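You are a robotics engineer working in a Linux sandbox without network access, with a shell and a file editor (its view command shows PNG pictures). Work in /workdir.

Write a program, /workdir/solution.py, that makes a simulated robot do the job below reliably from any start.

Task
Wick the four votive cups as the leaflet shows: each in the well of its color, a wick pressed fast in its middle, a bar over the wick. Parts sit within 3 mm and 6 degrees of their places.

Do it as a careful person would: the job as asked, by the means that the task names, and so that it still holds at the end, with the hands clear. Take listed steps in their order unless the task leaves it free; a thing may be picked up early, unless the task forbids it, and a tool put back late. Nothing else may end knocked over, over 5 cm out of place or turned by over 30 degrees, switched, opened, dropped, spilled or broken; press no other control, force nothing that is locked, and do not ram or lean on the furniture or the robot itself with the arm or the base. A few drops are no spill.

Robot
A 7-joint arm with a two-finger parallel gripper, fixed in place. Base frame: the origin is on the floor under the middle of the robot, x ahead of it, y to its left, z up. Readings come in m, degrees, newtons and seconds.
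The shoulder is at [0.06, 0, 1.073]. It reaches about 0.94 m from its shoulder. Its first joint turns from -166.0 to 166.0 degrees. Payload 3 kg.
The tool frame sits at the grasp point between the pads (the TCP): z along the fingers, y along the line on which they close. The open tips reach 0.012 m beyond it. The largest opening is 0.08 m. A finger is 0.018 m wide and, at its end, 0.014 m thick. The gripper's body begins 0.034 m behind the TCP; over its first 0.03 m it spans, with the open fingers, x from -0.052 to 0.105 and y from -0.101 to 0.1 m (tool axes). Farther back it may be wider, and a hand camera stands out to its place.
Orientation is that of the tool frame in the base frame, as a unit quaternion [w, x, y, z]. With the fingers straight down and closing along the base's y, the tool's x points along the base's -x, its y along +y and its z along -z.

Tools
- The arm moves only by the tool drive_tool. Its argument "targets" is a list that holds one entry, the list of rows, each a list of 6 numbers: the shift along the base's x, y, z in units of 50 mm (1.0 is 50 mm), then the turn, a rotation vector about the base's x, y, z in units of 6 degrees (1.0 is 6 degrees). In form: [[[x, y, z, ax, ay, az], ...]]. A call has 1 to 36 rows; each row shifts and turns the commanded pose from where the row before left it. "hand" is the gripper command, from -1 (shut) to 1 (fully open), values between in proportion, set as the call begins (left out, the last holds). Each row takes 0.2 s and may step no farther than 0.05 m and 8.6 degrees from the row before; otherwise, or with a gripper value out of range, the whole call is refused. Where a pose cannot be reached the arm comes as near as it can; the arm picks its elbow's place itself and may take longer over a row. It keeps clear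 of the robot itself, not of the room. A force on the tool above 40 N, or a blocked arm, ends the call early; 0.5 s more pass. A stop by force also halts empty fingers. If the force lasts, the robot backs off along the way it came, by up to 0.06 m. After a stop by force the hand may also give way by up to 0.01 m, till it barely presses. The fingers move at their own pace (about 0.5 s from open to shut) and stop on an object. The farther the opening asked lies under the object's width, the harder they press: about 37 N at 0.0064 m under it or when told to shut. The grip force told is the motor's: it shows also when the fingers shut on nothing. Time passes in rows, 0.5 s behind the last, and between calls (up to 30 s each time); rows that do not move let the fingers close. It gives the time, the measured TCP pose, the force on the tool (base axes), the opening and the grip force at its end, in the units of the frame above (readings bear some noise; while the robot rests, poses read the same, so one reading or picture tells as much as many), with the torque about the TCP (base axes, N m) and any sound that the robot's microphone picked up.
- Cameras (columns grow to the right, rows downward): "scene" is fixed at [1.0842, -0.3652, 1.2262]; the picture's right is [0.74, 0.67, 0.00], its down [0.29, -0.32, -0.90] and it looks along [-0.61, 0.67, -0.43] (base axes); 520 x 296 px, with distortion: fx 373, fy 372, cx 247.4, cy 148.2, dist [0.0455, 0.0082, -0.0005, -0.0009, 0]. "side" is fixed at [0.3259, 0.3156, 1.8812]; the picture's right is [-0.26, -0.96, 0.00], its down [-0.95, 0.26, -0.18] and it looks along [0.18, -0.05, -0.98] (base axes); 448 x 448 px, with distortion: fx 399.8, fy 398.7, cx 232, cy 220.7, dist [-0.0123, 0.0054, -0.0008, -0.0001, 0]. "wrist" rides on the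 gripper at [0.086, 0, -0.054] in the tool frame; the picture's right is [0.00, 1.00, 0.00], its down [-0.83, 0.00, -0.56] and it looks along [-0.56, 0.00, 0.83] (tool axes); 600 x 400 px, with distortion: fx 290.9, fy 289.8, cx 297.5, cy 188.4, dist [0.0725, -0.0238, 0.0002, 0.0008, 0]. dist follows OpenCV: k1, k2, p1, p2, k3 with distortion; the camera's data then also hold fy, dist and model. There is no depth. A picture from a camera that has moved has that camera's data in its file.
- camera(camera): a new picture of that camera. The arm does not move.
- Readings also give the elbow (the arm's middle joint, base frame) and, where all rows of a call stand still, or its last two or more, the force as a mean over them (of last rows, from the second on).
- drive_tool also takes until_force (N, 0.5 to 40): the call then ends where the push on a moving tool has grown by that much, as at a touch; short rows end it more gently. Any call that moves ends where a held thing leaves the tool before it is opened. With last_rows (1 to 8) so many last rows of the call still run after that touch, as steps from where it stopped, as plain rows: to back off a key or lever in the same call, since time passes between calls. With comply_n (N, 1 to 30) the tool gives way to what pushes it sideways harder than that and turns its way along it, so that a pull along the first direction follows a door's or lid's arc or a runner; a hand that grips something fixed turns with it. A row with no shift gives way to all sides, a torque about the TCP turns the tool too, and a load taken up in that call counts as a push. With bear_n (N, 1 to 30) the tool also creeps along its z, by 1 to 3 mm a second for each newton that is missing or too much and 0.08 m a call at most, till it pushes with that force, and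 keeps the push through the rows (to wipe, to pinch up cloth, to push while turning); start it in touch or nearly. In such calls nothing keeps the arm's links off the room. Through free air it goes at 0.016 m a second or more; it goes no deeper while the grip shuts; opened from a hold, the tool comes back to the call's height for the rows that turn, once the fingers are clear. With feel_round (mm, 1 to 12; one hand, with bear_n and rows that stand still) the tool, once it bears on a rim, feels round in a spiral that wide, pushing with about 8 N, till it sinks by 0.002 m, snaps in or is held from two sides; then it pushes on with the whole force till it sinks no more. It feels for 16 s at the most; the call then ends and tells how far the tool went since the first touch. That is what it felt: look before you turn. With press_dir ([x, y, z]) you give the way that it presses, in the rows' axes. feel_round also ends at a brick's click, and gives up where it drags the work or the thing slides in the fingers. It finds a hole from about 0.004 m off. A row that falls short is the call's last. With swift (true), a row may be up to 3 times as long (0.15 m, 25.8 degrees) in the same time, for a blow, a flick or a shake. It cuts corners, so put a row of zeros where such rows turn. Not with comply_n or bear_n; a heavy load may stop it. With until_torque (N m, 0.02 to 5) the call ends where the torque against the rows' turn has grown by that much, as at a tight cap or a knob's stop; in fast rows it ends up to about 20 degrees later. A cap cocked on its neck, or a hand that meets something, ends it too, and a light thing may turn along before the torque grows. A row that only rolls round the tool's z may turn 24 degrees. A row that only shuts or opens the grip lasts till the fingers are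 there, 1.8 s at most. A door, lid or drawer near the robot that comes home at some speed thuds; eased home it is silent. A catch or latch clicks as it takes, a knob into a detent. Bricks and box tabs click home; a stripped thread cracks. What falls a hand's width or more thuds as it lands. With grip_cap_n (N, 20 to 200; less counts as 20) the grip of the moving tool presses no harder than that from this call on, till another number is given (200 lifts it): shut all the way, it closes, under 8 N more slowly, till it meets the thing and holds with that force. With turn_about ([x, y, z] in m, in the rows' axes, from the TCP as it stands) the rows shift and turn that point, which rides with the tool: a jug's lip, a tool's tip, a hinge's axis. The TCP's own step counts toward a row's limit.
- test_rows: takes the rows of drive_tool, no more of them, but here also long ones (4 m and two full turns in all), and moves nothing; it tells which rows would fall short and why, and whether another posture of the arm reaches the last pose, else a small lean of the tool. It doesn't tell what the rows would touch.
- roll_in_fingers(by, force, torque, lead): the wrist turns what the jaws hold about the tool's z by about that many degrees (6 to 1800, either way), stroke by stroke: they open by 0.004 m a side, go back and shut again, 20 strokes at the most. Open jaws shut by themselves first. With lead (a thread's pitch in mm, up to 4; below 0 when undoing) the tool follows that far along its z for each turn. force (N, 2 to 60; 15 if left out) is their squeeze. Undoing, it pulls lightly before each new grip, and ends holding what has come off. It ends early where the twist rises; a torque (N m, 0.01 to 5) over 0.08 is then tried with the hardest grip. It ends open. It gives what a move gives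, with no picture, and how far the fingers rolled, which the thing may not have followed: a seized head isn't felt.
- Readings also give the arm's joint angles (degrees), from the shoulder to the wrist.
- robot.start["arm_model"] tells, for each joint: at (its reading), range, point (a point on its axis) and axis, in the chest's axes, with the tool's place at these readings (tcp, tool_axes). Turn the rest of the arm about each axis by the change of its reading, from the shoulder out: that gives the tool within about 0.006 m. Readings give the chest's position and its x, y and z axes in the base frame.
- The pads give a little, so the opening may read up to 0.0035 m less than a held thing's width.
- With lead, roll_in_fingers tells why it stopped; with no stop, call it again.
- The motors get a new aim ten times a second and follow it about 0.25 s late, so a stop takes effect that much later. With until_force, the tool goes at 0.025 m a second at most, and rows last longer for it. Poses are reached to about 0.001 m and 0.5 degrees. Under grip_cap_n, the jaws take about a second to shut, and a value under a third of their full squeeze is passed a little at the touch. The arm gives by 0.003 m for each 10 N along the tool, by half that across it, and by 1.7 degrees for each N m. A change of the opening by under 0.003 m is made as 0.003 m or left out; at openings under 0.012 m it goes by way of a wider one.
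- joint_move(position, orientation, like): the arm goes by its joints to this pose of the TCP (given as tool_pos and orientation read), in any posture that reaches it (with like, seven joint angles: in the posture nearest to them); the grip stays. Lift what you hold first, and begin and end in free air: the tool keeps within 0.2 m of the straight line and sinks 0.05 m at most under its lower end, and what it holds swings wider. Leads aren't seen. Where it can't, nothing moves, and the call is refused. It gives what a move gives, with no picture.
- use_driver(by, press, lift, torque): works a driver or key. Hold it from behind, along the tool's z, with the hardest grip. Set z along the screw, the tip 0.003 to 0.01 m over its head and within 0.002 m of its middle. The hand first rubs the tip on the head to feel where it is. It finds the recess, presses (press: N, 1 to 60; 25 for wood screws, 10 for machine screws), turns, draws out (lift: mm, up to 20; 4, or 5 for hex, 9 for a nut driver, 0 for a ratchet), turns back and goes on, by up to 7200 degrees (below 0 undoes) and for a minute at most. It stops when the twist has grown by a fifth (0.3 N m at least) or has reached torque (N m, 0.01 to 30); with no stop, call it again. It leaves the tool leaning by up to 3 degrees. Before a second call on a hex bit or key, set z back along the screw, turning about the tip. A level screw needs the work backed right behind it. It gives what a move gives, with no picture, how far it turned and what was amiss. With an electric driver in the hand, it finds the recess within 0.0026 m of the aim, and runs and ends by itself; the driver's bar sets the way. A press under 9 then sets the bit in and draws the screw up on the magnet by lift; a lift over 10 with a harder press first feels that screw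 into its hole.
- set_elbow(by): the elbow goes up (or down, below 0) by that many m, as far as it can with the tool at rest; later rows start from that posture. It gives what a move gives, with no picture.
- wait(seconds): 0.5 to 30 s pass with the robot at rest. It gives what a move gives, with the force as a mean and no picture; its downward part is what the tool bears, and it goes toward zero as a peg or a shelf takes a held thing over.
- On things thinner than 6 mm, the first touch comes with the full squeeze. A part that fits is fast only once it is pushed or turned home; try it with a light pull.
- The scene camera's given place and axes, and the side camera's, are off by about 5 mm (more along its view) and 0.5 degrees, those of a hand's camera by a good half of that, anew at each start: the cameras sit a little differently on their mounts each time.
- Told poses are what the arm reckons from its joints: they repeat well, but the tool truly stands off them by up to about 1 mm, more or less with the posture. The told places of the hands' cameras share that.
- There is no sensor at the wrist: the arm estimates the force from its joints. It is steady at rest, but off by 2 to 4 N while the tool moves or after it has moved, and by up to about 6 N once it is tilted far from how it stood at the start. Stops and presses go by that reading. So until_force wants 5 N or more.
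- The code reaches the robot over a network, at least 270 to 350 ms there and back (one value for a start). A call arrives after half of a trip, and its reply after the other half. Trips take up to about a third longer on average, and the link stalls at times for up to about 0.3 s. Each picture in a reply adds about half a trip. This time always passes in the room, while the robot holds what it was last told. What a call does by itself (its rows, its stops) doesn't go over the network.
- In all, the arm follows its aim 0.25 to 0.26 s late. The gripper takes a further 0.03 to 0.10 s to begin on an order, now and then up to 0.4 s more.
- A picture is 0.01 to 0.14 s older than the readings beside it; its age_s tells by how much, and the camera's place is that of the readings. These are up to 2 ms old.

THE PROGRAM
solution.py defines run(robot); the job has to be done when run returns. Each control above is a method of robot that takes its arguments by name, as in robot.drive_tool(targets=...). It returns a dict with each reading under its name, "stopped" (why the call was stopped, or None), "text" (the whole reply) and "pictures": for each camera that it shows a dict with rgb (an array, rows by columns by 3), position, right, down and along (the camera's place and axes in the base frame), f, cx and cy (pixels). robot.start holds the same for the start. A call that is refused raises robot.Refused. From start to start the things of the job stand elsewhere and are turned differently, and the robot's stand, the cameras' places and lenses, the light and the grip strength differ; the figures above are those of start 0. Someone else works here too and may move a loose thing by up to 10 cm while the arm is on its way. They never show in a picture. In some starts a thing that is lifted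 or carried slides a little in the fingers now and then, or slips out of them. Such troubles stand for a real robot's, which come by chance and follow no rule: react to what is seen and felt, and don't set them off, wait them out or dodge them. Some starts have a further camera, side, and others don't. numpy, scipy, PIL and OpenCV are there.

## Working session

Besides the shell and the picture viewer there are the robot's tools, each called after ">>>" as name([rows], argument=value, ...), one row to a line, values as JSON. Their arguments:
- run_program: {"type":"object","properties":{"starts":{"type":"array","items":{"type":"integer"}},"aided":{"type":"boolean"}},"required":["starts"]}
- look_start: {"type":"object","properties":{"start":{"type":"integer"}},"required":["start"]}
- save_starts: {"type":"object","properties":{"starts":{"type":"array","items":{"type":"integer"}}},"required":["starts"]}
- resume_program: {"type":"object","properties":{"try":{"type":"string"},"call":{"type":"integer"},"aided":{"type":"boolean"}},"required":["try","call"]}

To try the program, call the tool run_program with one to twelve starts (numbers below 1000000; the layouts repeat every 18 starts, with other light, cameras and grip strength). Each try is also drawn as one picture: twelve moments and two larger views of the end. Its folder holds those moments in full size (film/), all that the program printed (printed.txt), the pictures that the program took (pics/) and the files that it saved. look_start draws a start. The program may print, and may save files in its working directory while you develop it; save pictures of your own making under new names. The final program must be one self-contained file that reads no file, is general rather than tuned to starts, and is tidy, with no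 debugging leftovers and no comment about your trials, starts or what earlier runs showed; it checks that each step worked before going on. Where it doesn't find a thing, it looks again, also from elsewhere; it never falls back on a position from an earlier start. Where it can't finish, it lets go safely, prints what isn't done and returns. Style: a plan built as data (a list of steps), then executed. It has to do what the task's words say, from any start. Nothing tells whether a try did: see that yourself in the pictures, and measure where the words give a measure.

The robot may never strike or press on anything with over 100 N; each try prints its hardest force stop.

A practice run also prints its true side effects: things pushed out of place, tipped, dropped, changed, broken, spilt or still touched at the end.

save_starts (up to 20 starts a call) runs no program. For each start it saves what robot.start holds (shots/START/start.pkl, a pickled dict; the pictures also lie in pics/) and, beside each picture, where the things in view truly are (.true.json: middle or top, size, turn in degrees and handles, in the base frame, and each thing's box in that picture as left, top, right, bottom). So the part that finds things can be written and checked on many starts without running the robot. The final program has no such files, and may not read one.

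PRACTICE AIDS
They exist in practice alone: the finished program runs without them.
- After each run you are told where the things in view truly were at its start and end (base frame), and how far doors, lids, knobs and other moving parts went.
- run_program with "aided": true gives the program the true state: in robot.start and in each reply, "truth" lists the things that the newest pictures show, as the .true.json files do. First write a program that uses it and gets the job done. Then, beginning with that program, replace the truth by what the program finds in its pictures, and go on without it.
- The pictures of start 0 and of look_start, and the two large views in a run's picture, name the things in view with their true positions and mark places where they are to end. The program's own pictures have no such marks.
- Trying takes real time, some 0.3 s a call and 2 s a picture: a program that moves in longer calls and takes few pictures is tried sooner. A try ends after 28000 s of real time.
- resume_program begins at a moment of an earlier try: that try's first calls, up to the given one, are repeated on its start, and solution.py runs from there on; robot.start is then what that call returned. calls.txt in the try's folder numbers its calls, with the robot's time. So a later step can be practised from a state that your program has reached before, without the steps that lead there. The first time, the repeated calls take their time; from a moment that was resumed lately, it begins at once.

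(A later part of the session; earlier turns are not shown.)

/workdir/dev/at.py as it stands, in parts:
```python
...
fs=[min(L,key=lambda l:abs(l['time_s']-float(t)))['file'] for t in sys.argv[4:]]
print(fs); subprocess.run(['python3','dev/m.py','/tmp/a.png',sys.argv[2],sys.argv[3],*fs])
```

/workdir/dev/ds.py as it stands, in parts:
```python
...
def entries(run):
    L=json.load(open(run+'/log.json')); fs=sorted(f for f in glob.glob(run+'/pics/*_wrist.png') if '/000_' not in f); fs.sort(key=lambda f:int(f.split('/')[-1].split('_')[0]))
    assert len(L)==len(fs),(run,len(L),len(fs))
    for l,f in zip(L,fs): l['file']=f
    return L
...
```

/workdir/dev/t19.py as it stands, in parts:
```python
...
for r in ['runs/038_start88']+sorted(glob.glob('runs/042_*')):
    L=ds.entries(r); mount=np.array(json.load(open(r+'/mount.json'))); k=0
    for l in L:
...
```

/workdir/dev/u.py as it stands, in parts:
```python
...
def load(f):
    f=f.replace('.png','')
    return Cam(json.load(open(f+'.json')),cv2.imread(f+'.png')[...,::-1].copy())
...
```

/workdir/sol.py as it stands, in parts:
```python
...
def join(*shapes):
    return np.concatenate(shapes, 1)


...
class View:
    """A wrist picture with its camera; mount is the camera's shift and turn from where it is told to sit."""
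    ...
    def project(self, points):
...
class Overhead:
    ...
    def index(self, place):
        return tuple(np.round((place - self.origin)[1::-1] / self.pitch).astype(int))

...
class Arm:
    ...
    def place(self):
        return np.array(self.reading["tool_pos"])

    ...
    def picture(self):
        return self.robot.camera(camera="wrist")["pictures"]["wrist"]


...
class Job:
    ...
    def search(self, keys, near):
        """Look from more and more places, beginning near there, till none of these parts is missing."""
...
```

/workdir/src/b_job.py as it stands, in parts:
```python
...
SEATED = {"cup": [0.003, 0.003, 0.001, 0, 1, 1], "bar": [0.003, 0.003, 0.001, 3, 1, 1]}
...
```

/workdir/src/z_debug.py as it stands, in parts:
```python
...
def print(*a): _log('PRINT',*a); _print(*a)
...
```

```bash
cd /workdir; cat > dev/t28.py <<'E'
import glob,json,sys,collections,re,numpy as np
P=[]; J=[]
for d in sorted(glob.glob(f'runs/{sys.argv[1]}_*')):
    s=int(d.split('start')[1]); L=open(d+'/out.txt').read().split('\n'); last={}; bar={}; miss=None; end=None
    for l in L:
        if ' PULL ' in l: r=json.loads(l.split(' PULL ')[1]); r['s']=s; r['ok']=r['z']>0.7535; P.append(r); last.setdefault(r['c'],[]).append(r)
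        if ' miss ' in l: miss=l.split(' miss ')[1]
        if 'BAR SEATED' in l: bar[l.split()[-4]]=(miss,l[l.index('['):])
        if 'JOB END' in l: end=l.split()[0]
    print(s,'end',end)
    try: T=[json.loads(l) for l in open(d+'/trials.txt')]
    except Exception: T=[]
    for t in T:
        e=t[5]; J.append(t[1]); print('   ',t[0],'FAST' if t[1] else 'LOOSE' if t[2] else 'lost',len(last.get(t[0],[])),'tries; wick',np.round((np.subtract(e[3],e[1]))[:2]*1000),'bar',bar.get(t[0]),last[t[0]][-1]['z'] if t[0] in last else '')
print(sum(J),len(J))
def tab(name,key):
    D=collections.defaultdict(list)
    for r in P: D[key(r)].append(r['ok'])
    print(name,' | '.join('%s: %d/%d'%(k,sum(v),len(v)) for k,v in sorted(D.items())))
tab('depth,quick',lambda r:(r['depth'],bool(r['quick']))); tab('seen',lambda r:r['seen']); tab('tilt',lambda r:r['tilt']); tab('start',lambda r:r['s']); tab('steps',lambda r:len(r['F'])-2)
tab('F',lambda r:round(sum(r['F'][1:-1])))
E
python3 dev/t28.py 050; grep -n -B14 -A3 -m1 "does not show in" runs/050_start146/out.txt | cut -c1-200;  grep -n -B14 -A3 -m1 "does not show in" runs/050_start150/out.txt | cut -c1-200
```

```text
142 end 801.6
    white FAST 6 tries; wick [-1. -1.] bar ('[0.1  0.37] True', '[-1.7, 0.1, 1.2]') 0.755
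    green FAST 1 tries; wick [0. 1.] bar ('[ 0.03 -0.19] True', '[-1.8, -0.9, 2.6]') 0.756
    blue LOOSE 1 tries; wick [ 0. -1.] bar ('[0.19 0.13] True', '[-1.2, -0.7, 1.8]') 0.756
    red FAST 1 tries; wick [0. 0.] bar ('[-0.01  0.02] True', '[-0.8, 0.6, 1.9]') 0.755
143 end 754.3
    white FAST 3 tries; wick [0. 1.] bar ('[ 0.07 -0.1 ] True', '[-0.9, -0.2, 1.4]') 0.755
    green FAST 1 tries; wick [0. 1.] bar ('[-0.33  0.33] True', '[-1.5, 0.1, 1.9]') 0.755
    blue FAST 1 tries; wick [0. 0.] bar ('[ 0.56 -0.26] True', '[-0.9, -0.9, 2.0]') 0.755
    red LOOSE 1 tries; wick [ 0. -1.] bar ('[-0.27 -0.01] True', '[0.0, 0.0, -0.8]') 0.756
144 end 758.4
    white LOOSE 1 tries; wick [1. 0.] bar ('[-0.1   0.39] True', '[0.3, -0.5, 1.4]') 0.755
    green LOOSE 2 tries; wick [0. 0.] bar ('[-0.3  -0.46] True', '[0.6, -0.9, 0.7]') 0.756
    blue FAST 1 tries; wick [0. 0.] bar ('[0.62 0.17] True', '[-0.7, -0.3, 1.2]') 0.756
    red FAST 1 tries; wick [0. 0.] bar ('[ 0.34 -0.36] True', '[0.6, -1.0, 1.1]') 0.756
145 end 984.6
    white LOOSE 7 tries; wick [0. 0.] bar ('[-0.16  0.04] True', '[-1.4, 1.0, 0.8]') 0.755
    green LOOSE 7 tries; wick [-1.  1.] bar ('[0.36 0.25] True', '[-0.3, 0.4, 2.3]') 0.756
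    blue FAST 1 tries; wick [0. 0.] bar ('[0.13 0.66] True', '[-0.1, 0.7, 0.7]') 0.756
    red FAST 1 tries; wick [-1.  1.] bar ('[-0.42  0.65] True', '[-1.5, -0.9, 0.6]') 0.755
146 end 710.0
    green LOOSE 1 tries; wick [-1.  0.] bar ('[0.22 0.23] True', '[0.1, -1.7, 1.9]') 0.755
    blue lost 1 tries; wick [0. 0.] bar ('[0.31 0.07] True', '[0.1, -0.5, 2.3]') 0.756
    red FAST 1 tries; wick [0. 1.] bar ('[0.13 0.21] True', '[0.0, 0.0, 2.4]') 0.756
147 end 811.6
    white LOOSE 1 tries; wick [0. 0.] bar ('[ 0.46 -0.19] True', '[-1.5, 0.0, 1.4]') 0.756
    green FAST 2 tries; wick [1. 1.] bar ('[ 0.65 -0.1 ] True', '[1.0, 0.8, 2.0]') 0.756
148 end 818.4
    white LOOSE 1 tries; wick [0. 0.] bar ('[ 0.23 -0.39] True', '[-1.3, 0.1, -0.3]') 0.755
    green FAST 7 tries; wick [1. 0.] bar ('[-0.25 -0.22] True', '[-0.5, -1.7, 0.5]') 0.756
    blue LOOSE 2 tries; wick [1. 0.] bar ('[-0.01  0.19] True', '[-1.2, -0.2, 1.1]') 0.755
    red LOOSE 3 tries; wick [-1.  0.] bar ('[0.3  0.49] True', '[-0.3, -0.7, -0.1]') 0.755
149 end 745.4
    white FAST 1 tries; wick [0. 0.] bar ('[0.31 0.11] True', '[2.0, 0.0, 0.2]') 0.754
    green FAST 1 tries; wick [ 0. -1.] bar ('[-0.13  0.34] True', '[2.3, 0.1, 0.4]') 0.756
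    blue LOOSE 2 tries; wick [0. 0.] bar ('[0.42 0.15] True', '[1.1, 1.1, 0.6]') 0.755
    red FAST 2 tries; wick [0. 0.] bar ('[-0.05 -0.01] True', '[3.7, -1.3, 0.3]') 0.756
150 end 791.9
    white LOOSE 2 tries; wick [0. 0.] bar ('[-0.17  0.04] True', '[2.6, -0.3, 1.2]') 0.756
    green LOOSE 1 tries; wick [0. 1.] bar ('[0.37 0.16] True', '[0.9, 1.7, 1.9]') 0.755
    blue LOOSE 6 tries; wick [-1.  0.] bar ('[1.22 0.01] True', '[2.1, -0.7, 1.7]') 0.757
151 end 780.0
    white FAST 1 tries; wick [-1. -1.] bar ('[0.15 0.03] True', '[-0.9, 0.4, -0.6]') 0.755
    green FAST 1 tries; wick [ 0. -1.] bar ('[-0.08  0.69] True', '[-1.3, 0.7, 1.4]') 0.755
    blue FAST 1 tries; wick [ 0. -1.] bar ('[-0.45  0.27] True', '[0.5, 0.4, 1.3]') 0.755
    red FAST 1 tries; wick [ 0. -1.] bar ('[ 0.18 -0.43] True', '[0.8, 2.0, 0.4]') 0.755
152 end 741.3
    white FAST 2 tries; wick [0. 0.] bar ('[-0.36 -0.02] True', '[-0.7, 0.3, -0.4]') 0.755
    green LOOSE 1 tries; wick [1. 0.] bar ('[-0.    0.09] True', '[0.1, -0.2, -0.5]') 0.755
    blue FAST 1 tries; wick [ 0. -1.] bar ('[-0.48  0.09] True', '[-0.5, 0.1, -0.7]') 0.756
    red LOOSE 1 tries; wick [ 0. -1.] bar ('[-0.02 -0.34] True', '[-0.7, 0.4, -0.7]') 0.756
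153 end 753.5
    white LOOSE 4 tries; wick [0. 1.] bar ('[ 0.31 -0.01] True', '[-1.1, 2.0, 0.3]') 0.756
    green FAST 1 tries; wick [0. 0.] bar ('[0.08 0.08] True', '[-1.3, -0.1, 0.2]') 0.755
    blue FAST 1 tries; wick [ 0. -1.] bar ('[-0.23 -0.23] True', '[-1.9, -0.8, 0.3]') 0.756
    red FAST 1 tries; wick [0. 0.] bar ('[-0.45  0.08] True', '[-1.2, 0.0, 0.5]') 0.756
25 44
depth,quick (1, False): 27/47 | (1, True): 16/33 | (2, False): 1/7 | (2, True): 3/8
seen False: 1/49 | True: 46/46
tilt 0: 42/68 | 1: 5/25 | 2: 0/2
start 142: 4/9 | 143: 5/6 | 144: 4/5 | 145: 4/16 | 146: 3/3 | 147: 4/12 | 148: 4/13 | 149: 4/6 | 150: 3/9 | 151: 4/4 | 152: 4/5 | 153: 4/7
steps 1: 0/3 | 2: 2/6 | 3: 40/62 | 4: 2/17 | 5: 2/6 | 6: 1/1
F 1: 1/6 | 2: 19/31 | 3: 19/28 | 4: 3/11 | 5: 4/13 | 6: 0/4 | 7: 1/2
95- 209.1 #111     m wick q0.56 d [-0.6  0.5  3.4  0.  -0.1  0.1] tool [-0.4 -0.4 63.5] err [ 0.4 -0.1  3.8] tilt 0
96- 209.1 #111     m rim q0.97 d [ 0.2  0.8 -0.1  0.  -0.   0. ] tool [-0.1 -0.2 86.4] err [ 0.5 -0.6 -0.1] tilt 0
97- 209.1 #111     miss [0.43 0.21] True
98- 209.1 #111   < line_up -> [ 0.4144  0.6629  0.8268  0.     -0.1074  0.1224]
99- 218.0 #115   > make_fast white
100- 220.3 #117     m plate q0.88 d [ 0.  0. -0.  0.  0.  0.] tool  err [-0.5 -0.6  0. ] tilt 0
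101- 220.3 #117     > wick_offset white
102- 222.5 #119       m rim q0.97 d [ 0.4  1.  -0.1  0.   0.   0. ] tool [ 0.3 38.6 68.2] err [ 0.6 -0.3 -0.1] tilt 0
103- 224.9 #121       m rim q0.99 d [ 0.1  0.8 -0.2  0.  -0.   0. ] tool [ -0.3 -40.1  68.5] err [ 0.3 -0.5 -0.2] tilt 0
104- 224.9 #121     < wick_offset -> [-0.0002  0.0004  0.    ]
105- 227.1 #123     m rim q0.89 d [ 0.1  1.1 -0.   0.  -0.   0.1] tool [-0.6 -1.9 55.6] err [ 0.4 -0.2 -0. ] tilt 0
106- 234.9 #128     m rim q0.43 d [-2.1  2.   0.   0.  -0.   0. ] tool [-1.7  0.5 40.8] err [-1.8  0.7 -3. ] tilt 0
107- 236.8 #129     miss [-1.52  0.98] False
108- 236.8 #130     m rim q0.29 d [-0.3  1.3  0.1  0.   0.   0. ] tool [ 1.7 -1.1 40.5] err [ 1.  -0.  -3.9] tilt 1
109: 236.8 #130 PRINT wick in the white cup: the white cup does not show in its well
110- 241.0 #132 > fix_wick white
111- 241.0 #132   > make_fast white
112- 242.8 #134     m plate q0.89 d [ 0.   0.2  0.  -0.1  0.   0. ] tool  err [-0.4 -0.4  0.1] tilt 0
226- 527.8 #306     miss [0.26 0.46] True
227- 527.8 #306   < line_up -> [0.2663 0.72   0.8207 0.     0.1221 0.0334]
228- 536.2 #310   > make_fast red
229- 538.4 #312     m plate q0.97 d [-0.1 -0.  -0.1  0.   0.   0. ] tool  err [-0.3 -0.5 -0.1] tilt 0
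230- 538.4 #312     > wick_offset red
231- 540.7 #314       m rim q0.87 d [-0.   0.4  0.3  0.  -0.   0.1] tool [ 1.  39.6 67.9] err [-0.6 -0.5  0.3] tilt 0
232- 543.3 #316       m rim q0.89 d [-0.   0.3  0.1  0.  -0.  -0. ] tool [ -0.2 -41.1  68.8] err [-0.6 -0.7  0.1] tilt 0
233- 543.3 #316     < wick_offset -> [-0.0001  0.0003  0.    ]
234- 545.5 #318     m rim q0.87 d [ 0.4  0.3  0.1  0.  -0.  -0. ] tool [ 0.3 -0.7 55.4] err [-0.2 -0.7  0.1] tilt 0
235- 553.3 #323     m rim q0.48 d [-2.5  1.5  0.   0.   0.1  0. ] tool [-2.2 -0.6 41.1] err [-3.   0.5 -4. ] tilt 0
236- 555.1 #324     miss [-2.45 -0.5 ] False
237- 555.1 #325     m rim q0.41 d [-0.7  2.  -0.   0.  -0.  -0. ] tool [ 1.4 -0.3 40.9] err [-0.3  1.  -4. ] tilt 1
238- 556.9 #326     miss [ 0.84 -0.37] False
239- 556.9 #327     m rim q0.36 d [-2.5 -0.6  0.1  0.   0.   0. ] tool [ 0.   2.5 40.9] err [-2.  -1.6 -3.9] tilt 1
240: 556.9 #327 PRINT wick in the red cup: the red cup does not show in its well
241- 561.3 #329 > fix_wick red
242- 561.3 #329   > make_fast red
243- 563.1 #331     m plate q0.97 d [ 0.   0.2 -0.1 -0.   0.   0. ] tool  err [-0.3 -0.3 -0.2] tilt 0
```

```bash
cd /workdir && cat dev/ds.py; ls runs/050_start142/pics | head -8
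```

```text
import json,glob,numpy as np,cv2
def entries(run):
    L=json.load(open(run+'/log.json')); fs=sorted(f for f in glob.glob(run+'/pics/*_wrist.png') if '/000_' not in f); fs.sort(key=lambda f:int(f.split('/')[-1].split('_')[0]))
    assert len(L)==len(fs),(run,len(L),len(fs))
    for l,f in zip(L,fs): l['file']=f
    return L
def picture(f):
    d=json.load(open(f.replace('.png','.json'))); d['rgb']=cv2.imread(f)[...,::-1].copy(); return d
RUNS=sorted(glob.glob('runs/033_*')+glob.glob('runs/034_*')+glob.glob('runs/016_*'))
def things(run):
    T={}
    for l in entries(run):
        if l['tag'] in('survey','plate'):
            for t in l['truth']: T[(t['name'],tuple(np.round(t['centre'],2)))]=t
    return list(T.values())
000_scene.json
000_scene.png
000_side.json
000_side.png
000_wrist.json
000_wrist.png
002_wrist.json
002_wrist.png
```

```bash
cd /workdir && cat > dev/t29.py <<'E'
import sys,glob,json,re,cv2,numpy as np
sys.path[:0]=['.','dev']
from sol import *; import ds
tiles={True:[],False:[]}
for d in sorted(glob.glob('runs/050*')):
    E={l['n']:l for l in ds.entries(d)}; T={t[0]:t for t in map(json.loads,open(d+'/trials.txt'))}; mount=np.array(json.load(open(d+'/mount.json')))
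    for l in open(d+'/out.txt'):
        m=re.search(r'#(\d+)\s+BAR SEATED (\w+)',l)
        if m and m[2] in T and T[m[2]][2]:
            e=E[int(m[1])]; p=ds.picture(e['file']); v=View(p,mount,e['opening']); c=v.project(np.array([[*e['tool_pos'][:2],0.813]]))[0].astype(int)
            im=cv2.resize(p['rgb'][c[1]-45:c[1]+20,c[0]-22:c[0]+23],None,fx=3,fy=3,interpolation=cv2.INTER_CUBIC); cv2.putText(im,d[-3:]+m[2][0],(2,12),0,0.45,(255,0,0),1); tiles[T[m[2]][1]].append(im)
rows=[]
for k in(True,False):
    t=tiles[k][:20]; t+=[0*t[0]]*(20-len(t)); rows+=[np.hstack(t[:10]),np.hstack(t[10:])]
cv2.imwrite('/tmp/a.png',np.vstack(rows)[...,::-1])
E
python3 dev/t29.py
```

```text
(no output)
```

View /tmp/a.png

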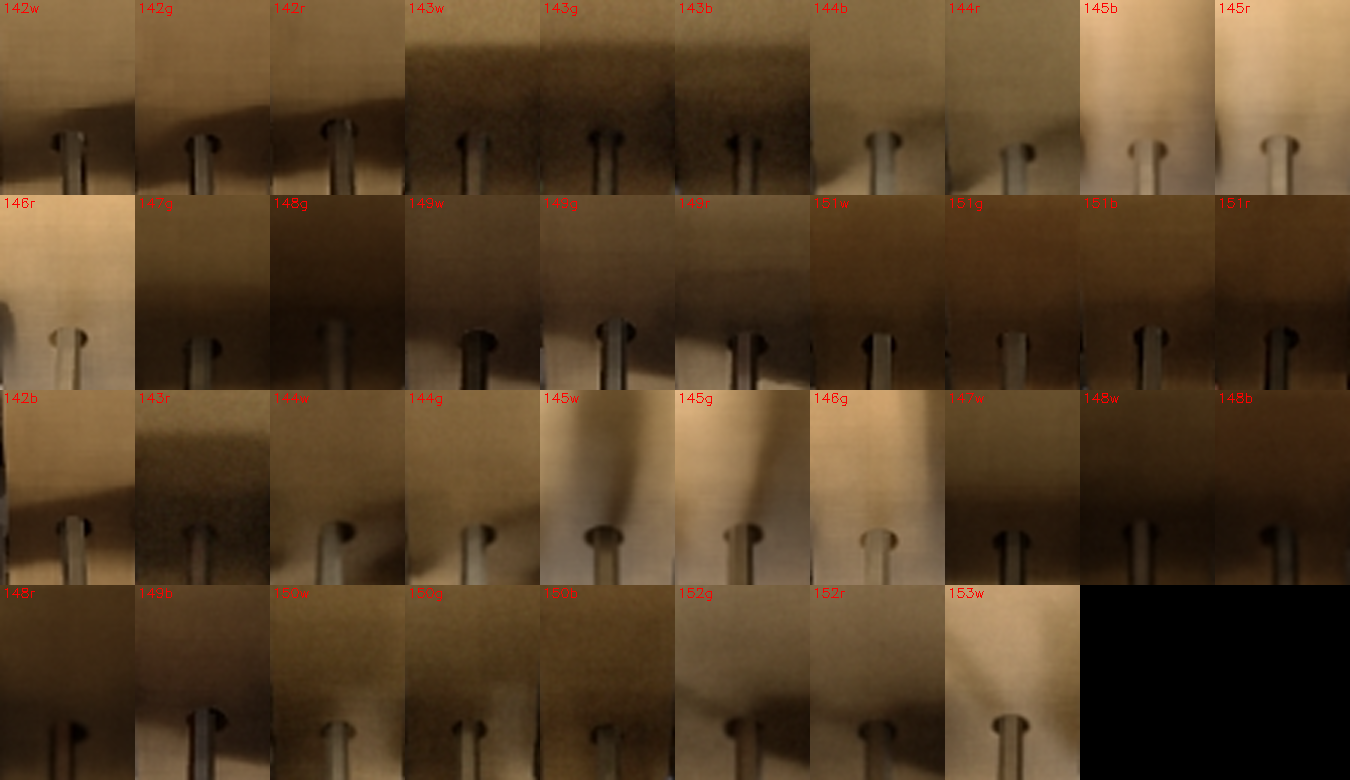

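```bash
cd /workdir && wc -l src/*.py && cat src/b_job.py | sed -n 1,420p
```

```text
  628 src/a_vision.py
 1019 src/b_job.py
   83 src/z_debug.py
 1730 total


# ------------------------------------------------------------------------------------------------------------- the arm

CRUISE = 0.925
UPPER_ARM, FOREARM, FOREARM_KINK, FULL_STRETCH = 0.3266, 0.3928, 12, 0.712
WRIST_TURN, LEAST_BEND, WRIST_RADIUS = (-105, 195), 2, 0.065


class Setback(Exception):
    """A step went wrong, in a way that another attempt may mend."""


def stance_at(place, heading, tilt=0.0):
    """Where and how the hand stands: x, y, z, the way that its camera side faces away from, its fingers' tilt."""
    return np.array([place[0], place[1], place[2], heading, tilt])


def tool_axes(stance):
    return turn([0, 0, stance[3]]) @ turn([0, -stance[4], 0]) @ np.diag([-1.0, 1, -1])


def backed_off(stance, distance):
    return stance_at(stance[:3] - distance * tool_axes(stance)[:, 2], *stance[3:])


def raised(stance, z):
    return stance_at([*stance[:2], max(z, stance[2])], *stance[3:])


def azimuth(place):
    return bearing(place[:3] - SHOULDER)


def around(radius, angle, z):
    return level(SHOULDER) + radius * unit(angle) + z * UP


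def heading_at(place, heading):
    """The heading, counted the way round that the wrist can turn at this place."""
    return wrap(heading, azimuth(place) + np.mean(WRIST_TURN))


def wrist_of(stance):
    """The middle of the arm's wrist, and that of the forearm's cheek beside it."""
    fingers = tool_axes(stance)[:, 2]
    root = stance[:3] - 0.21 * fingers
    aside = np.cross(root - SHOULDER, fingers)
    aside /= np.linalg.norm(aside)
    return root - 0.088 * np.cross(fingers, aside) + np.outer([0, 0.07], aside)


def reachable(stance):
    """Whether the arm gets there with its elbow up and its wrist bent the usual way."""
    wrist = wrist_of(stance)[0] - SHOULDER
    stretch = np.linalg.norm(wrist)
    if not (0.25 < stretch < FULL_STRETCH and WRIST_TURN[0] <= stance[3] - azimuth(stance) <= WRIST_TURN[1]):
        return False
    at_wrist = np.arccos((stretch ** 2 + FOREARM ** 2 - UPPER_ARM ** 2) / (2 * FOREARM * stretch))
    dip = np.degrees(at_wrist - np.arcsin(wrist[2] / stretch)) + FOREARM_KINK
    ahead, aside = stance[4] * unit(stance[3] - bearing(wrist))[:2]
    return 90 - dip - ahead + 0.4 * abs(aside) > LEAST_BEND


def sweep(start, goal, step=0.045):
    """Stances from start to goal, swinging round the robot."""
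    ends = np.array([[apart(s, SHOULDER), azimuth(s), *s[2:]] for s in (start, goal)])
    change = ends[1] - ends[0]
    length = np.linalg.norm([change[0], np.radians(change[1]) * ends[:, 0].max(), change[2]])
    count = int(max(length / step, np.hypot(*change[3:]) / 7)) + 1
    return [stance_at(around(*values[:3]), *values[3:]) for values in np.linspace(*ends, count + 1)[1:]]


def hand_boxes(opening):
    """Middles and half sizes of boxes that enclose the hand, and its fingers unless the opening is None."""
    boxes = [[(-0.052, -0.101, -0.064), (0.105, 0.101, -0.034)],
             [(-0.06, -0.101, -0.13), (0.11, 0.101, -0.064)],
             [(-0.07, -0.07, -0.27), (0.07, 0.07, -0.13)]]
    for side in () if opening is None else (-1, 1):
        gap = side * opening / 2
        boxes += [[(-0.009, gap, -0.007), (0.009, gap + side * 0.014, 0.012)],
                  [(-0.013, gap, -0.034), (0.013, gap + side * 0.026, -0.007)]]
    boxes = np.array(boxes)
    return boxes.mean(1), np.abs(boxes[:, 1] - boxes[:, 0]) / 2


def headroom(stance):
    """The gap between the hand's body and the table."""
    upward, (middles, halves) = tool_axes(stance)[2], hand_boxes(None)
    return stance[2] + (middles @ upward - halves @ np.abs(upward)).min() - TABLE


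def clearance(stance, opening, points):
    """The least gap that the hand and the wrist leave to the points and to the table."""
    wrist, (middles, halves) = wrist_of(stance), hand_boxes(opening)
    local = (points - stance[:3]) @ tool_axes(stance)
    to_hand = np.linalg.norm(np.maximum(np.abs(local[:, None] - middles) - halves, 0), axis=-1)
    to_wrist = np.r_[np.linalg.norm(points[:, None] - wrist, axis=-1).ravel(), wrist[:, 2] - TABLE]
    return float(min(to_hand.min(initial=1.0), to_wrist.min() - WRIST_RADIUS, headroom(stance)))


def least_height(stance, opening, load, points):
    """How high an upright hand has to be here to pass over the points, with its load given in the tool's frame."""
    middles, halves = hand_boxes(opening)
    lows, highs = np.r_[middles - halves, [load.min(0)]], np.r_[middles + halves, [load.max(0)]]
    local = ((points - stance[:3]) @ tool_axes(stance))[:, None, :2]
    under = np.all((local > lows[:, :2] - 0.025) & (local < highs[:, :2] + 0.025), axis=-1)
    return (np.where(under, points[:, 2:], PLATE_TOP).max(0) + highs[:, 2]).max() + 0.02


def facing(place, distance, heading, tilt):
    """The stance from which the camera looks straight at the place."""
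    back = tool_axes([0, 0, 0, heading, tilt]) @ (CAMERA_PLACE + distance * CAMERA_AXES[:, 2])
    return stance_at(place[:3] - back, heading, tilt)


def alike(a, b):
    return apart(a, b) < 0.11 and abs(a[3] - b[3]) < 20 and abs(a[4] - b[4]) < 9


class Arm:
    def __init__(self, robot):
        self.robot, self.reading = robot, robot.start

    @property
    def place(self):
        return np.array(self.reading["tool_pos"])

    @property
    def axes(self):
        return Rotation.from_quat(np.roll(self.reading["orientation"], -1)).as_matrix()

    @property
    def stance(self):
        heading, fingers = heading_at(self.place, bearing(self.axes[:, 1]) - 90), self.axes[:, 2]
        return stance_at(self.place, heading, np.degrees(np.arctan2(fingers @ unit(heading), -fingers[2])))

    @property
    def opening(self):
        return self.reading["opening"]

    @property
    def push(self):
        return self.reading["force"][2]

    def drive(self, moves, rest=1, opening=None, **options):
        """Run moves (shift, turn), then rest for some rows. Tells whether all of them ran."""
        rows = []
        for shift, twist in moves:
            count = int(max(np.linalg.norm(shift) / 0.049, np.linalg.norm(twist) / 8.5)) + 1
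            rows += [(np.r_[shift / 0.05, twist / 6] / count).tolist()] * count
        rows += [[0.0] * 6] * rest
        if opening is not None:
            options["hand"] = float(opening / 0.04 - 1)
        for first in range(0, len(rows), 36):
            self.reading = self.robot.drive_tool(targets=[rows[first:first + 36]], **options)
            if self.reading["stopped"]:
                return False
        return True

    def follow(self, stances, opening=None):
        """Go through the stances in free air. Tells whether the last one was reached."""
        places = [self.place] + [stance[:3] for stance in stances]
        axes = [self.axes] + [tool_axes(stance) for stance in stances]
        twists = [Rotation.from_matrix(b @ a.T).as_rotvec(degrees=True) for a, b in zip(axes, axes[1:])]
        self.drive(zip(np.diff(places, axis=0), twists), opening=opening)
        askew = np.degrees(Rotation.from_matrix(axes[-1] @ self.axes.T).magnitude())
        return np.linalg.norm(places[-1] - self.place) < 0.004 and askew < 2

    def shift(self, by, step=0.01, **options):
        count = int(np.linalg.norm(by) / step) + 1
        return self.drive([(by / count, np.zeros(3))] * count, **options)

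    def ease(self, by):
        """Shift slowly and stop at a touch. Tells whether the way was free."""
        return self.shift(by, 0.003, until_force=6)

    def creep(self, millimetres):
        """Go up, or down below 0, a millimetre at a time. Gives by how much the hand's push has grown."""
        push = self.push
        self.drive([(np.sign(millimetres) * 0.001 * UP, np.zeros(3))] * abs(millimetres), rest=2)
        return self.push - push

    def rise(self, z):
        if self.place[2] < z - 0.002:
            self.shift((z - self.place[2]) * UP, 0.02)

    def grip(self, opening, force=200):
        self.drive([], rest=3 if force == 200 else 7, opening=opening, grip_cap_n=force)

    def feel_in(self, force, radius):
        self.drive([], rest=2, bear_n=force, feel_round=radius)

    @property
    def contorted(self):
        joints = self.reading["joint angles"]
        return abs(joints[2]) > 70 or abs(joints[4]) > 120

    def regroup(self):
        """Go up and, if the joints find a way, into the plain posture."""
        self.rise(1.0)
        for radius, z, swing in ((0.5, 1.05, 0), (0.45, 1.15, 0), (0.55, 1.1, -15), (0.55, 1.1, 15), (0.4, 1.05, -30)):
            angle = float(np.clip(azimuth(self.place), -120, 120)) + swing
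            stance = stance_at(around(radius, angle, z), angle)
            orientation = np.roll(Rotation.from_matrix(tool_axes(stance)).as_quat(), 1)
            with contextlib.suppress(self.robot.Refused):
                self.reading = self.robot.joint_move(position=stance[:3].tolist(), orientation=orientation.tolist(),
                                                     like=[angle, 0, 0, 120, 0, 60, 0])
                return

    def picture(self):
        return self.robot.camera(camera="wrist")["pictures"]["wrist"]


# ------------------------------------------------------------------------------------------------------ taking a thing

GRIP_HEIGHT = {"cup": -0.012, "wick": 0.067, "bar": 0.0055}
LOOK_DISTANCE, LAST_LOOK_DISTANCE = 0.1, 0.035
LEAST_GAP, EASY_GAP = 0.004, 0.014
# Where the fingers may hold a fallen part, and how far short of its next rest it may be let go.
HOLDS = {"cup": [(0, 0.003, -0.016)], "wick": [(0, 0, 0.045), (0, 0, 0.058)],
         "bar": [(0, 0.008, -0.001), (0, 0.013, -0.001)], "upturned bar": [(0, 0.004, -0.016)]}
MOST_SHORT = {"cup": 24, "wick": 16, "bar": 24}
JAWS = {"cup": (0.076, 2 * CUP_RADIUS), "wick": (0.026, WICK_WIDTH), "bar": (0.08, BAR_LENGTH)}


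@dataclass
class Grip:
    """A way to take a part, at the point hold of its own frame.

    An apt grip gets the job on: an upright part can be placed with it, a fallen one be righted by tipping the hand.
    With any other grip the part is first set down where it lies handier. A skew grip turns a bar as it closes.
    """
    turned: float
    tilt: float
    hold: tuple
    opening: float
    width: float
    cost: float
    apt: bool = False
    tipping: float = 0
    skew: float = 0
    above: float = 0

    def stance(self, part):
        place = carry(self.hold, part.pose) + self.above * UP
        fingertips = np.abs(unit(self.tilt)) @ [0.012, 0.009, 0]
        place[2] = max(place[2], part.floor + fingertips + 0.0012)
        return stance_at(place, heading_at(place, part.pose[3] + self.turned + self.skew), self.tilt)

    def release(self, part, spot, yaw):
        """The stance in which the part touches the table at the spot, and the part as it then comes to rest."""
        tipped = Part(part.kind, resting(part.kind, spot, TABLE, yaw, part.pose[4] - abs(self.tipping), part.pose[5]))
        lean = min(RESTING_LEANS[part.kind], key=lambda lean: abs(lean - tipped.pose[4]))
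        place = carry((self.stance(part)[:3] - part.pose[:3]) @ axes_of(part.pose), tipped.pose)
        return (stance_at(place, heading_at(place, yaw + self.turned), self.tilt + self.tipping),
                Part(part.kind, resting(part.kind, spot, TABLE, yaw, lean), 0.9, part.colour, doubtful=not part.standing))


def upright_grips(kind):
    height = GRIP_HEIGHT[kind]
    if kind == "bar":
        tilts = (0, -10, 10, -20, 18, -25, 24, -30, -38, -44)
        grips = [Grip(side, tilt, (along, 0, height), 0.034 + 1.2e-5 * skew ** 2, BAR_WIDTH,
                      abs(tilt) + 1.5 * abs(skew) + 800 * abs(along), not (skew or tilt or along), skew=skew)
                 for side in (0, 180) for skew in (0, -10, 10, -20, 20, -30, 30, -40, 40, -50, 50) for tilt in tilts
                 for along in (0, -0.012, 0.012, -0.024, 0.024)]
        return grips + [Grip(side, tilt, (0, 0, height), *JAWS[kind], 45 + abs(tilt))
                        for side in (90, 270) for tilt in tilts]
    tilts = (0, 10, -10, 20, -20, 30, -30) + (38, -38, 45, -45) * (kind == "wick")
    return [Grip(turned, tilt, (0, 0, height), *JAWS[kind], abs(tilt), tilt == 0)
            for turned in range(0, 360, 15) for tilt in tilts]


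def righting_grips(kind, lean):
    """Grips that close along the axis about which the part has fallen over."""
    part, grips = Part(kind, resting(kind, UP, TABLE, 0, lean)), []
    holds, needed = (HOLDS["upturned bar"], 90) if lean == 180 else (HOLDS[kind], lean)
    for (turned, way), tilt, hold in itertools.product(((90, -1), (270, 1)), range(-48, 31, 6), holds):
        for short in range(0, min(MOST_SHORT[kind] + 1, needed), 4):
            grip = Grip(turned, tilt, hold, *JAWS[kind], 0, True, way * (needed - short))
            drop = max(LEAST_GAP + 0.001 - headroom(grip.release(part, UP, 0)[0]), 0)
            grip.cost = 2 * short + 4000 * drop + 0.2 * abs(tilt + grip.tipping)
            if drop < 0.012:
                grips.append(grip)
    return grips


def moving_grips(kind):
    """Grips that only get a fallen part away from where it lies."""
    tilts, aboves = (0, 15, -15, 30, -30, 42, -42), (0, 0.004, 0.008)
    if kind == "bar":
        ways = [(turned, skew, (along, 0, MIDDLE[kind]), 0.04, BAR_WIDTH)
                for turned in (0, 180) for skew in (0, -20, 20) for along in (0, -0.012, 0.012, -0.024, 0.024)]
    else:
        ways = [(turned, skew, (0, 0, along), *JAWS[kind]) for turned in (90, 270) for skew in (0, -20, 20, -40, 40)
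                for along in {"cup": (-0.016, -0.026), "wick": (0.045, 0.03, 0.058, 0.068)}[kind]]
    return [Grip(turned, tilt, hold, opening, width, 150 + abs(tilt) + abs(skew) + 3000 * above, skew=skew, above=above)
            for (turned, skew, hold, opening, width), tilt, above in itertools.product(ways, tilts, aboves)]


@functools.cache
def grips_for(kind, lean, pitched):
    if pitched:
        return moving_grips(kind)
    return righting_grips(kind, lean) + moving_grips(kind) if lean else upright_grips(kind)


def way_gap(stance, opening, part, obstacles):
    """The hand's least gap to other things while it comes to this stance at the part, or leaves it."""
    way = [backed_off(stance, distance) for distance in (0, 0.03, 0.06, LOOK_DISTANCE)] + [raised(stance, stance[2] + 0.03)]
    if not all(map(reachable, way)) or clearance(stance, None, part.surface()) < LEAST_GAP:
        return 0.0
    near = obstacles[np.linalg.norm(obstacles - stance[:3], axis=1) < 0.42]
    return min(clearance(step, opening, near) for step in way)


def best_grip(part, obstacles, shunned=(), apt_only=False):
    """The handiest grip that keeps clear of the obstacles and is unlike the shunned stances, and its cost."""
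    def effort(grip):
        heading = heading_at(part.pose, part.pose[3] + grip.turned + grip.skew)
        return grip.cost + 30 * (not grip.apt) + abs(heading - azimuth(part.pose)) / 30

    best = (None, np.inf)
    grips = [grip for grip in grips_for(part.kind, part.lean, part.pitched) if grip.apt or not apt_only]
    for grip in sorted(grips, key=effort):
        if effort(grip) >= best[1]:
            break
        stance = grip.stance(part)
        gap = way_gap(stance, grip.opening, part, obstacles)
        cost = effort(grip) + 6000 * max(EASY_GAP - gap, 0) + 200 * max(0.03 - gap, 0)
        cost += 200 * sum(alike(stance, other) for other in shunned)
        if gap >= LEAST_GAP and cost < best[1]:
            best = grip, cost
    return best


# ------------------------------------------------------------------------------------------------------------- the job

STANDING = {"cup": [0.003, 0.003, 0.0005, 0, 0.3, 0.3],
            "wick": [0.003, 0.003, 0.0003, 0, 0.5, 0.5],
            "bar": [0.003, 0.003, 0.0003, 3, 0, 0],
            "plate": [0.003, 0.003, 0.0003, 1, 0, 0]}
FREE = [0.003, 0.003, 0.003, 3, 2, 2]
SEATED = {"cup": [0.003, 0.003, 0.001, 0, 1, 1], "bar": [0.003, 0.003, 0.001, 3, 1, 1]}
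HELD = {"cup": ("held cup", [0.003, 0.003, 0.003, 0, 2, 2], (0.003, 0.001, 0.007), (0,)),
        "wick": ("wick", [0.0007, 0.001, 0.005, 0, 0.5, 0.5], (0.001, 0.001, 0.012), (0,)),
        "bar": ("bar", FREE, (0.004, 0.001, 0.005), (0, -2.5, 2.5))}
GOOD_FIT = 0.4
RELEASE = {"cup": 0.066, "wick": 0.016, "bar": 0.023}
WICK_TIP = IN_PLACE["wick"] + WICK_HEIGHT
# The arm moves in steps of a millimetre, so it cannot always come nearer to an aim than the last of these.
NEAR_ENOUGH = np.array([0.45, 0.5, 0.5, 0.55, 0.6, 0.65, 0.7, 0.75, 0.9]) / 1000
PRESS_DEPTHS, PULL_HEIGHT, PINCH_HEIGHT = (1, 1, 2, 1, 1, 2), 4, 0.008


def twin_of(seen, parts):
    return next((part for part in parts if part.kind == seen.kind and apart(part.middle, seen.middle) < 0.014), None)


class Job:
    def __init__(self, robot):
        self.arm = Arm(robot)
        self.mount = np.zeros(6)
        self.plate = self.leaflet = None
        self.slots, self.loose, self.table_marks = {}, [], None
        self.placed, self.pressed = {colour: {} for colour in COLOURS}, set()
        self.held = self.held_grip = None
        self.mishap, self.dismissed, self.shunned = None, [], []

    # Knowing where things are

    def look(self):
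        return View(self.arm.picture(), self.mount, self.arm.opening)

    def look_from(self, stance):
        self.travel(stance)
        return self.look()

    def fixtures(self):
        """The plate, the leaflet and whatever is in place on the plate."""
        return [part for part in (self.plate, self.leaflet) if part] + \
               [part for parts in self.placed.values() for part in parts.values()]

    def obstacles(self, but=None):
        """Points on all known things but this part and what it rests on."""
        points = np.concatenate([part.surface() for part in self.fixtures() + self.loose
                                 if but is None or part is self.plate or apart(part.middle, but.middle) > 0.01])
        return points if but is None else points[points[:, 2] > but.floor + 0.001]

    def on_plate(self, place, margin=0.0):
        local = (place - self.plate.pose[:3]) @ axes_of(self.plate.pose)
        return bool(np.all(np.abs(local[:2]) < np.array([PLATE_LENGTH, PLATE_WIDTH]) / 2 + margin))

    def well(self, colour):
        return carry([self.slots[colour], WELL_ASIDE, 0], self.plate.pose)

    def still_loose(self, kind, colour=None):
        """How many parts of this kind should lie about."""
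        unplaced = sum(kind not in self.placed[name] for name in ([colour] if colour else COLOURS))
        return unplaced - bool(self.held and (self.held.kind, self.held.colour) == (kind, colour))

    def known(self, kind, colour=None):
        return [part for part in self.loose if (part.kind, part.colour) == (kind, colour)]

    def missing(self):
        wanted = [("cup", colour) for colour in COLOURS] + [("wick", None), ("bar", None)]
        return [key for key in wanted
                if sum(not part.misses and part.score > 0.75 for part in self.known(*key)) < self.still_loose(*key)]

    def take_stock(self, view):
        """Bring the list of parts that stand on the table up to date with what the view shows."""
        standing = [part for part in self.loose if part.standing]
        view = view.without(*[part.surface() for part in self.loose if not part.standing])
        off_plate = view.without(*[part.surface() for part in self.fixtures()])
        cups = [cup for cup in find_cups(view) if not self.on_plate(cup.middle, 0.02)]
        on_wood = off_plate.without(*[cup.surface() for cup in cups])
        sightings = cups + [part for part in find_wicks(view) + find_bars(view) if on_wood.shows(part.pose[:3])[0]]
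        for part in standing:
            part.misses += bool((off_plate if part.kind == "cup" else on_wood).shows(part.surface()).all())
```

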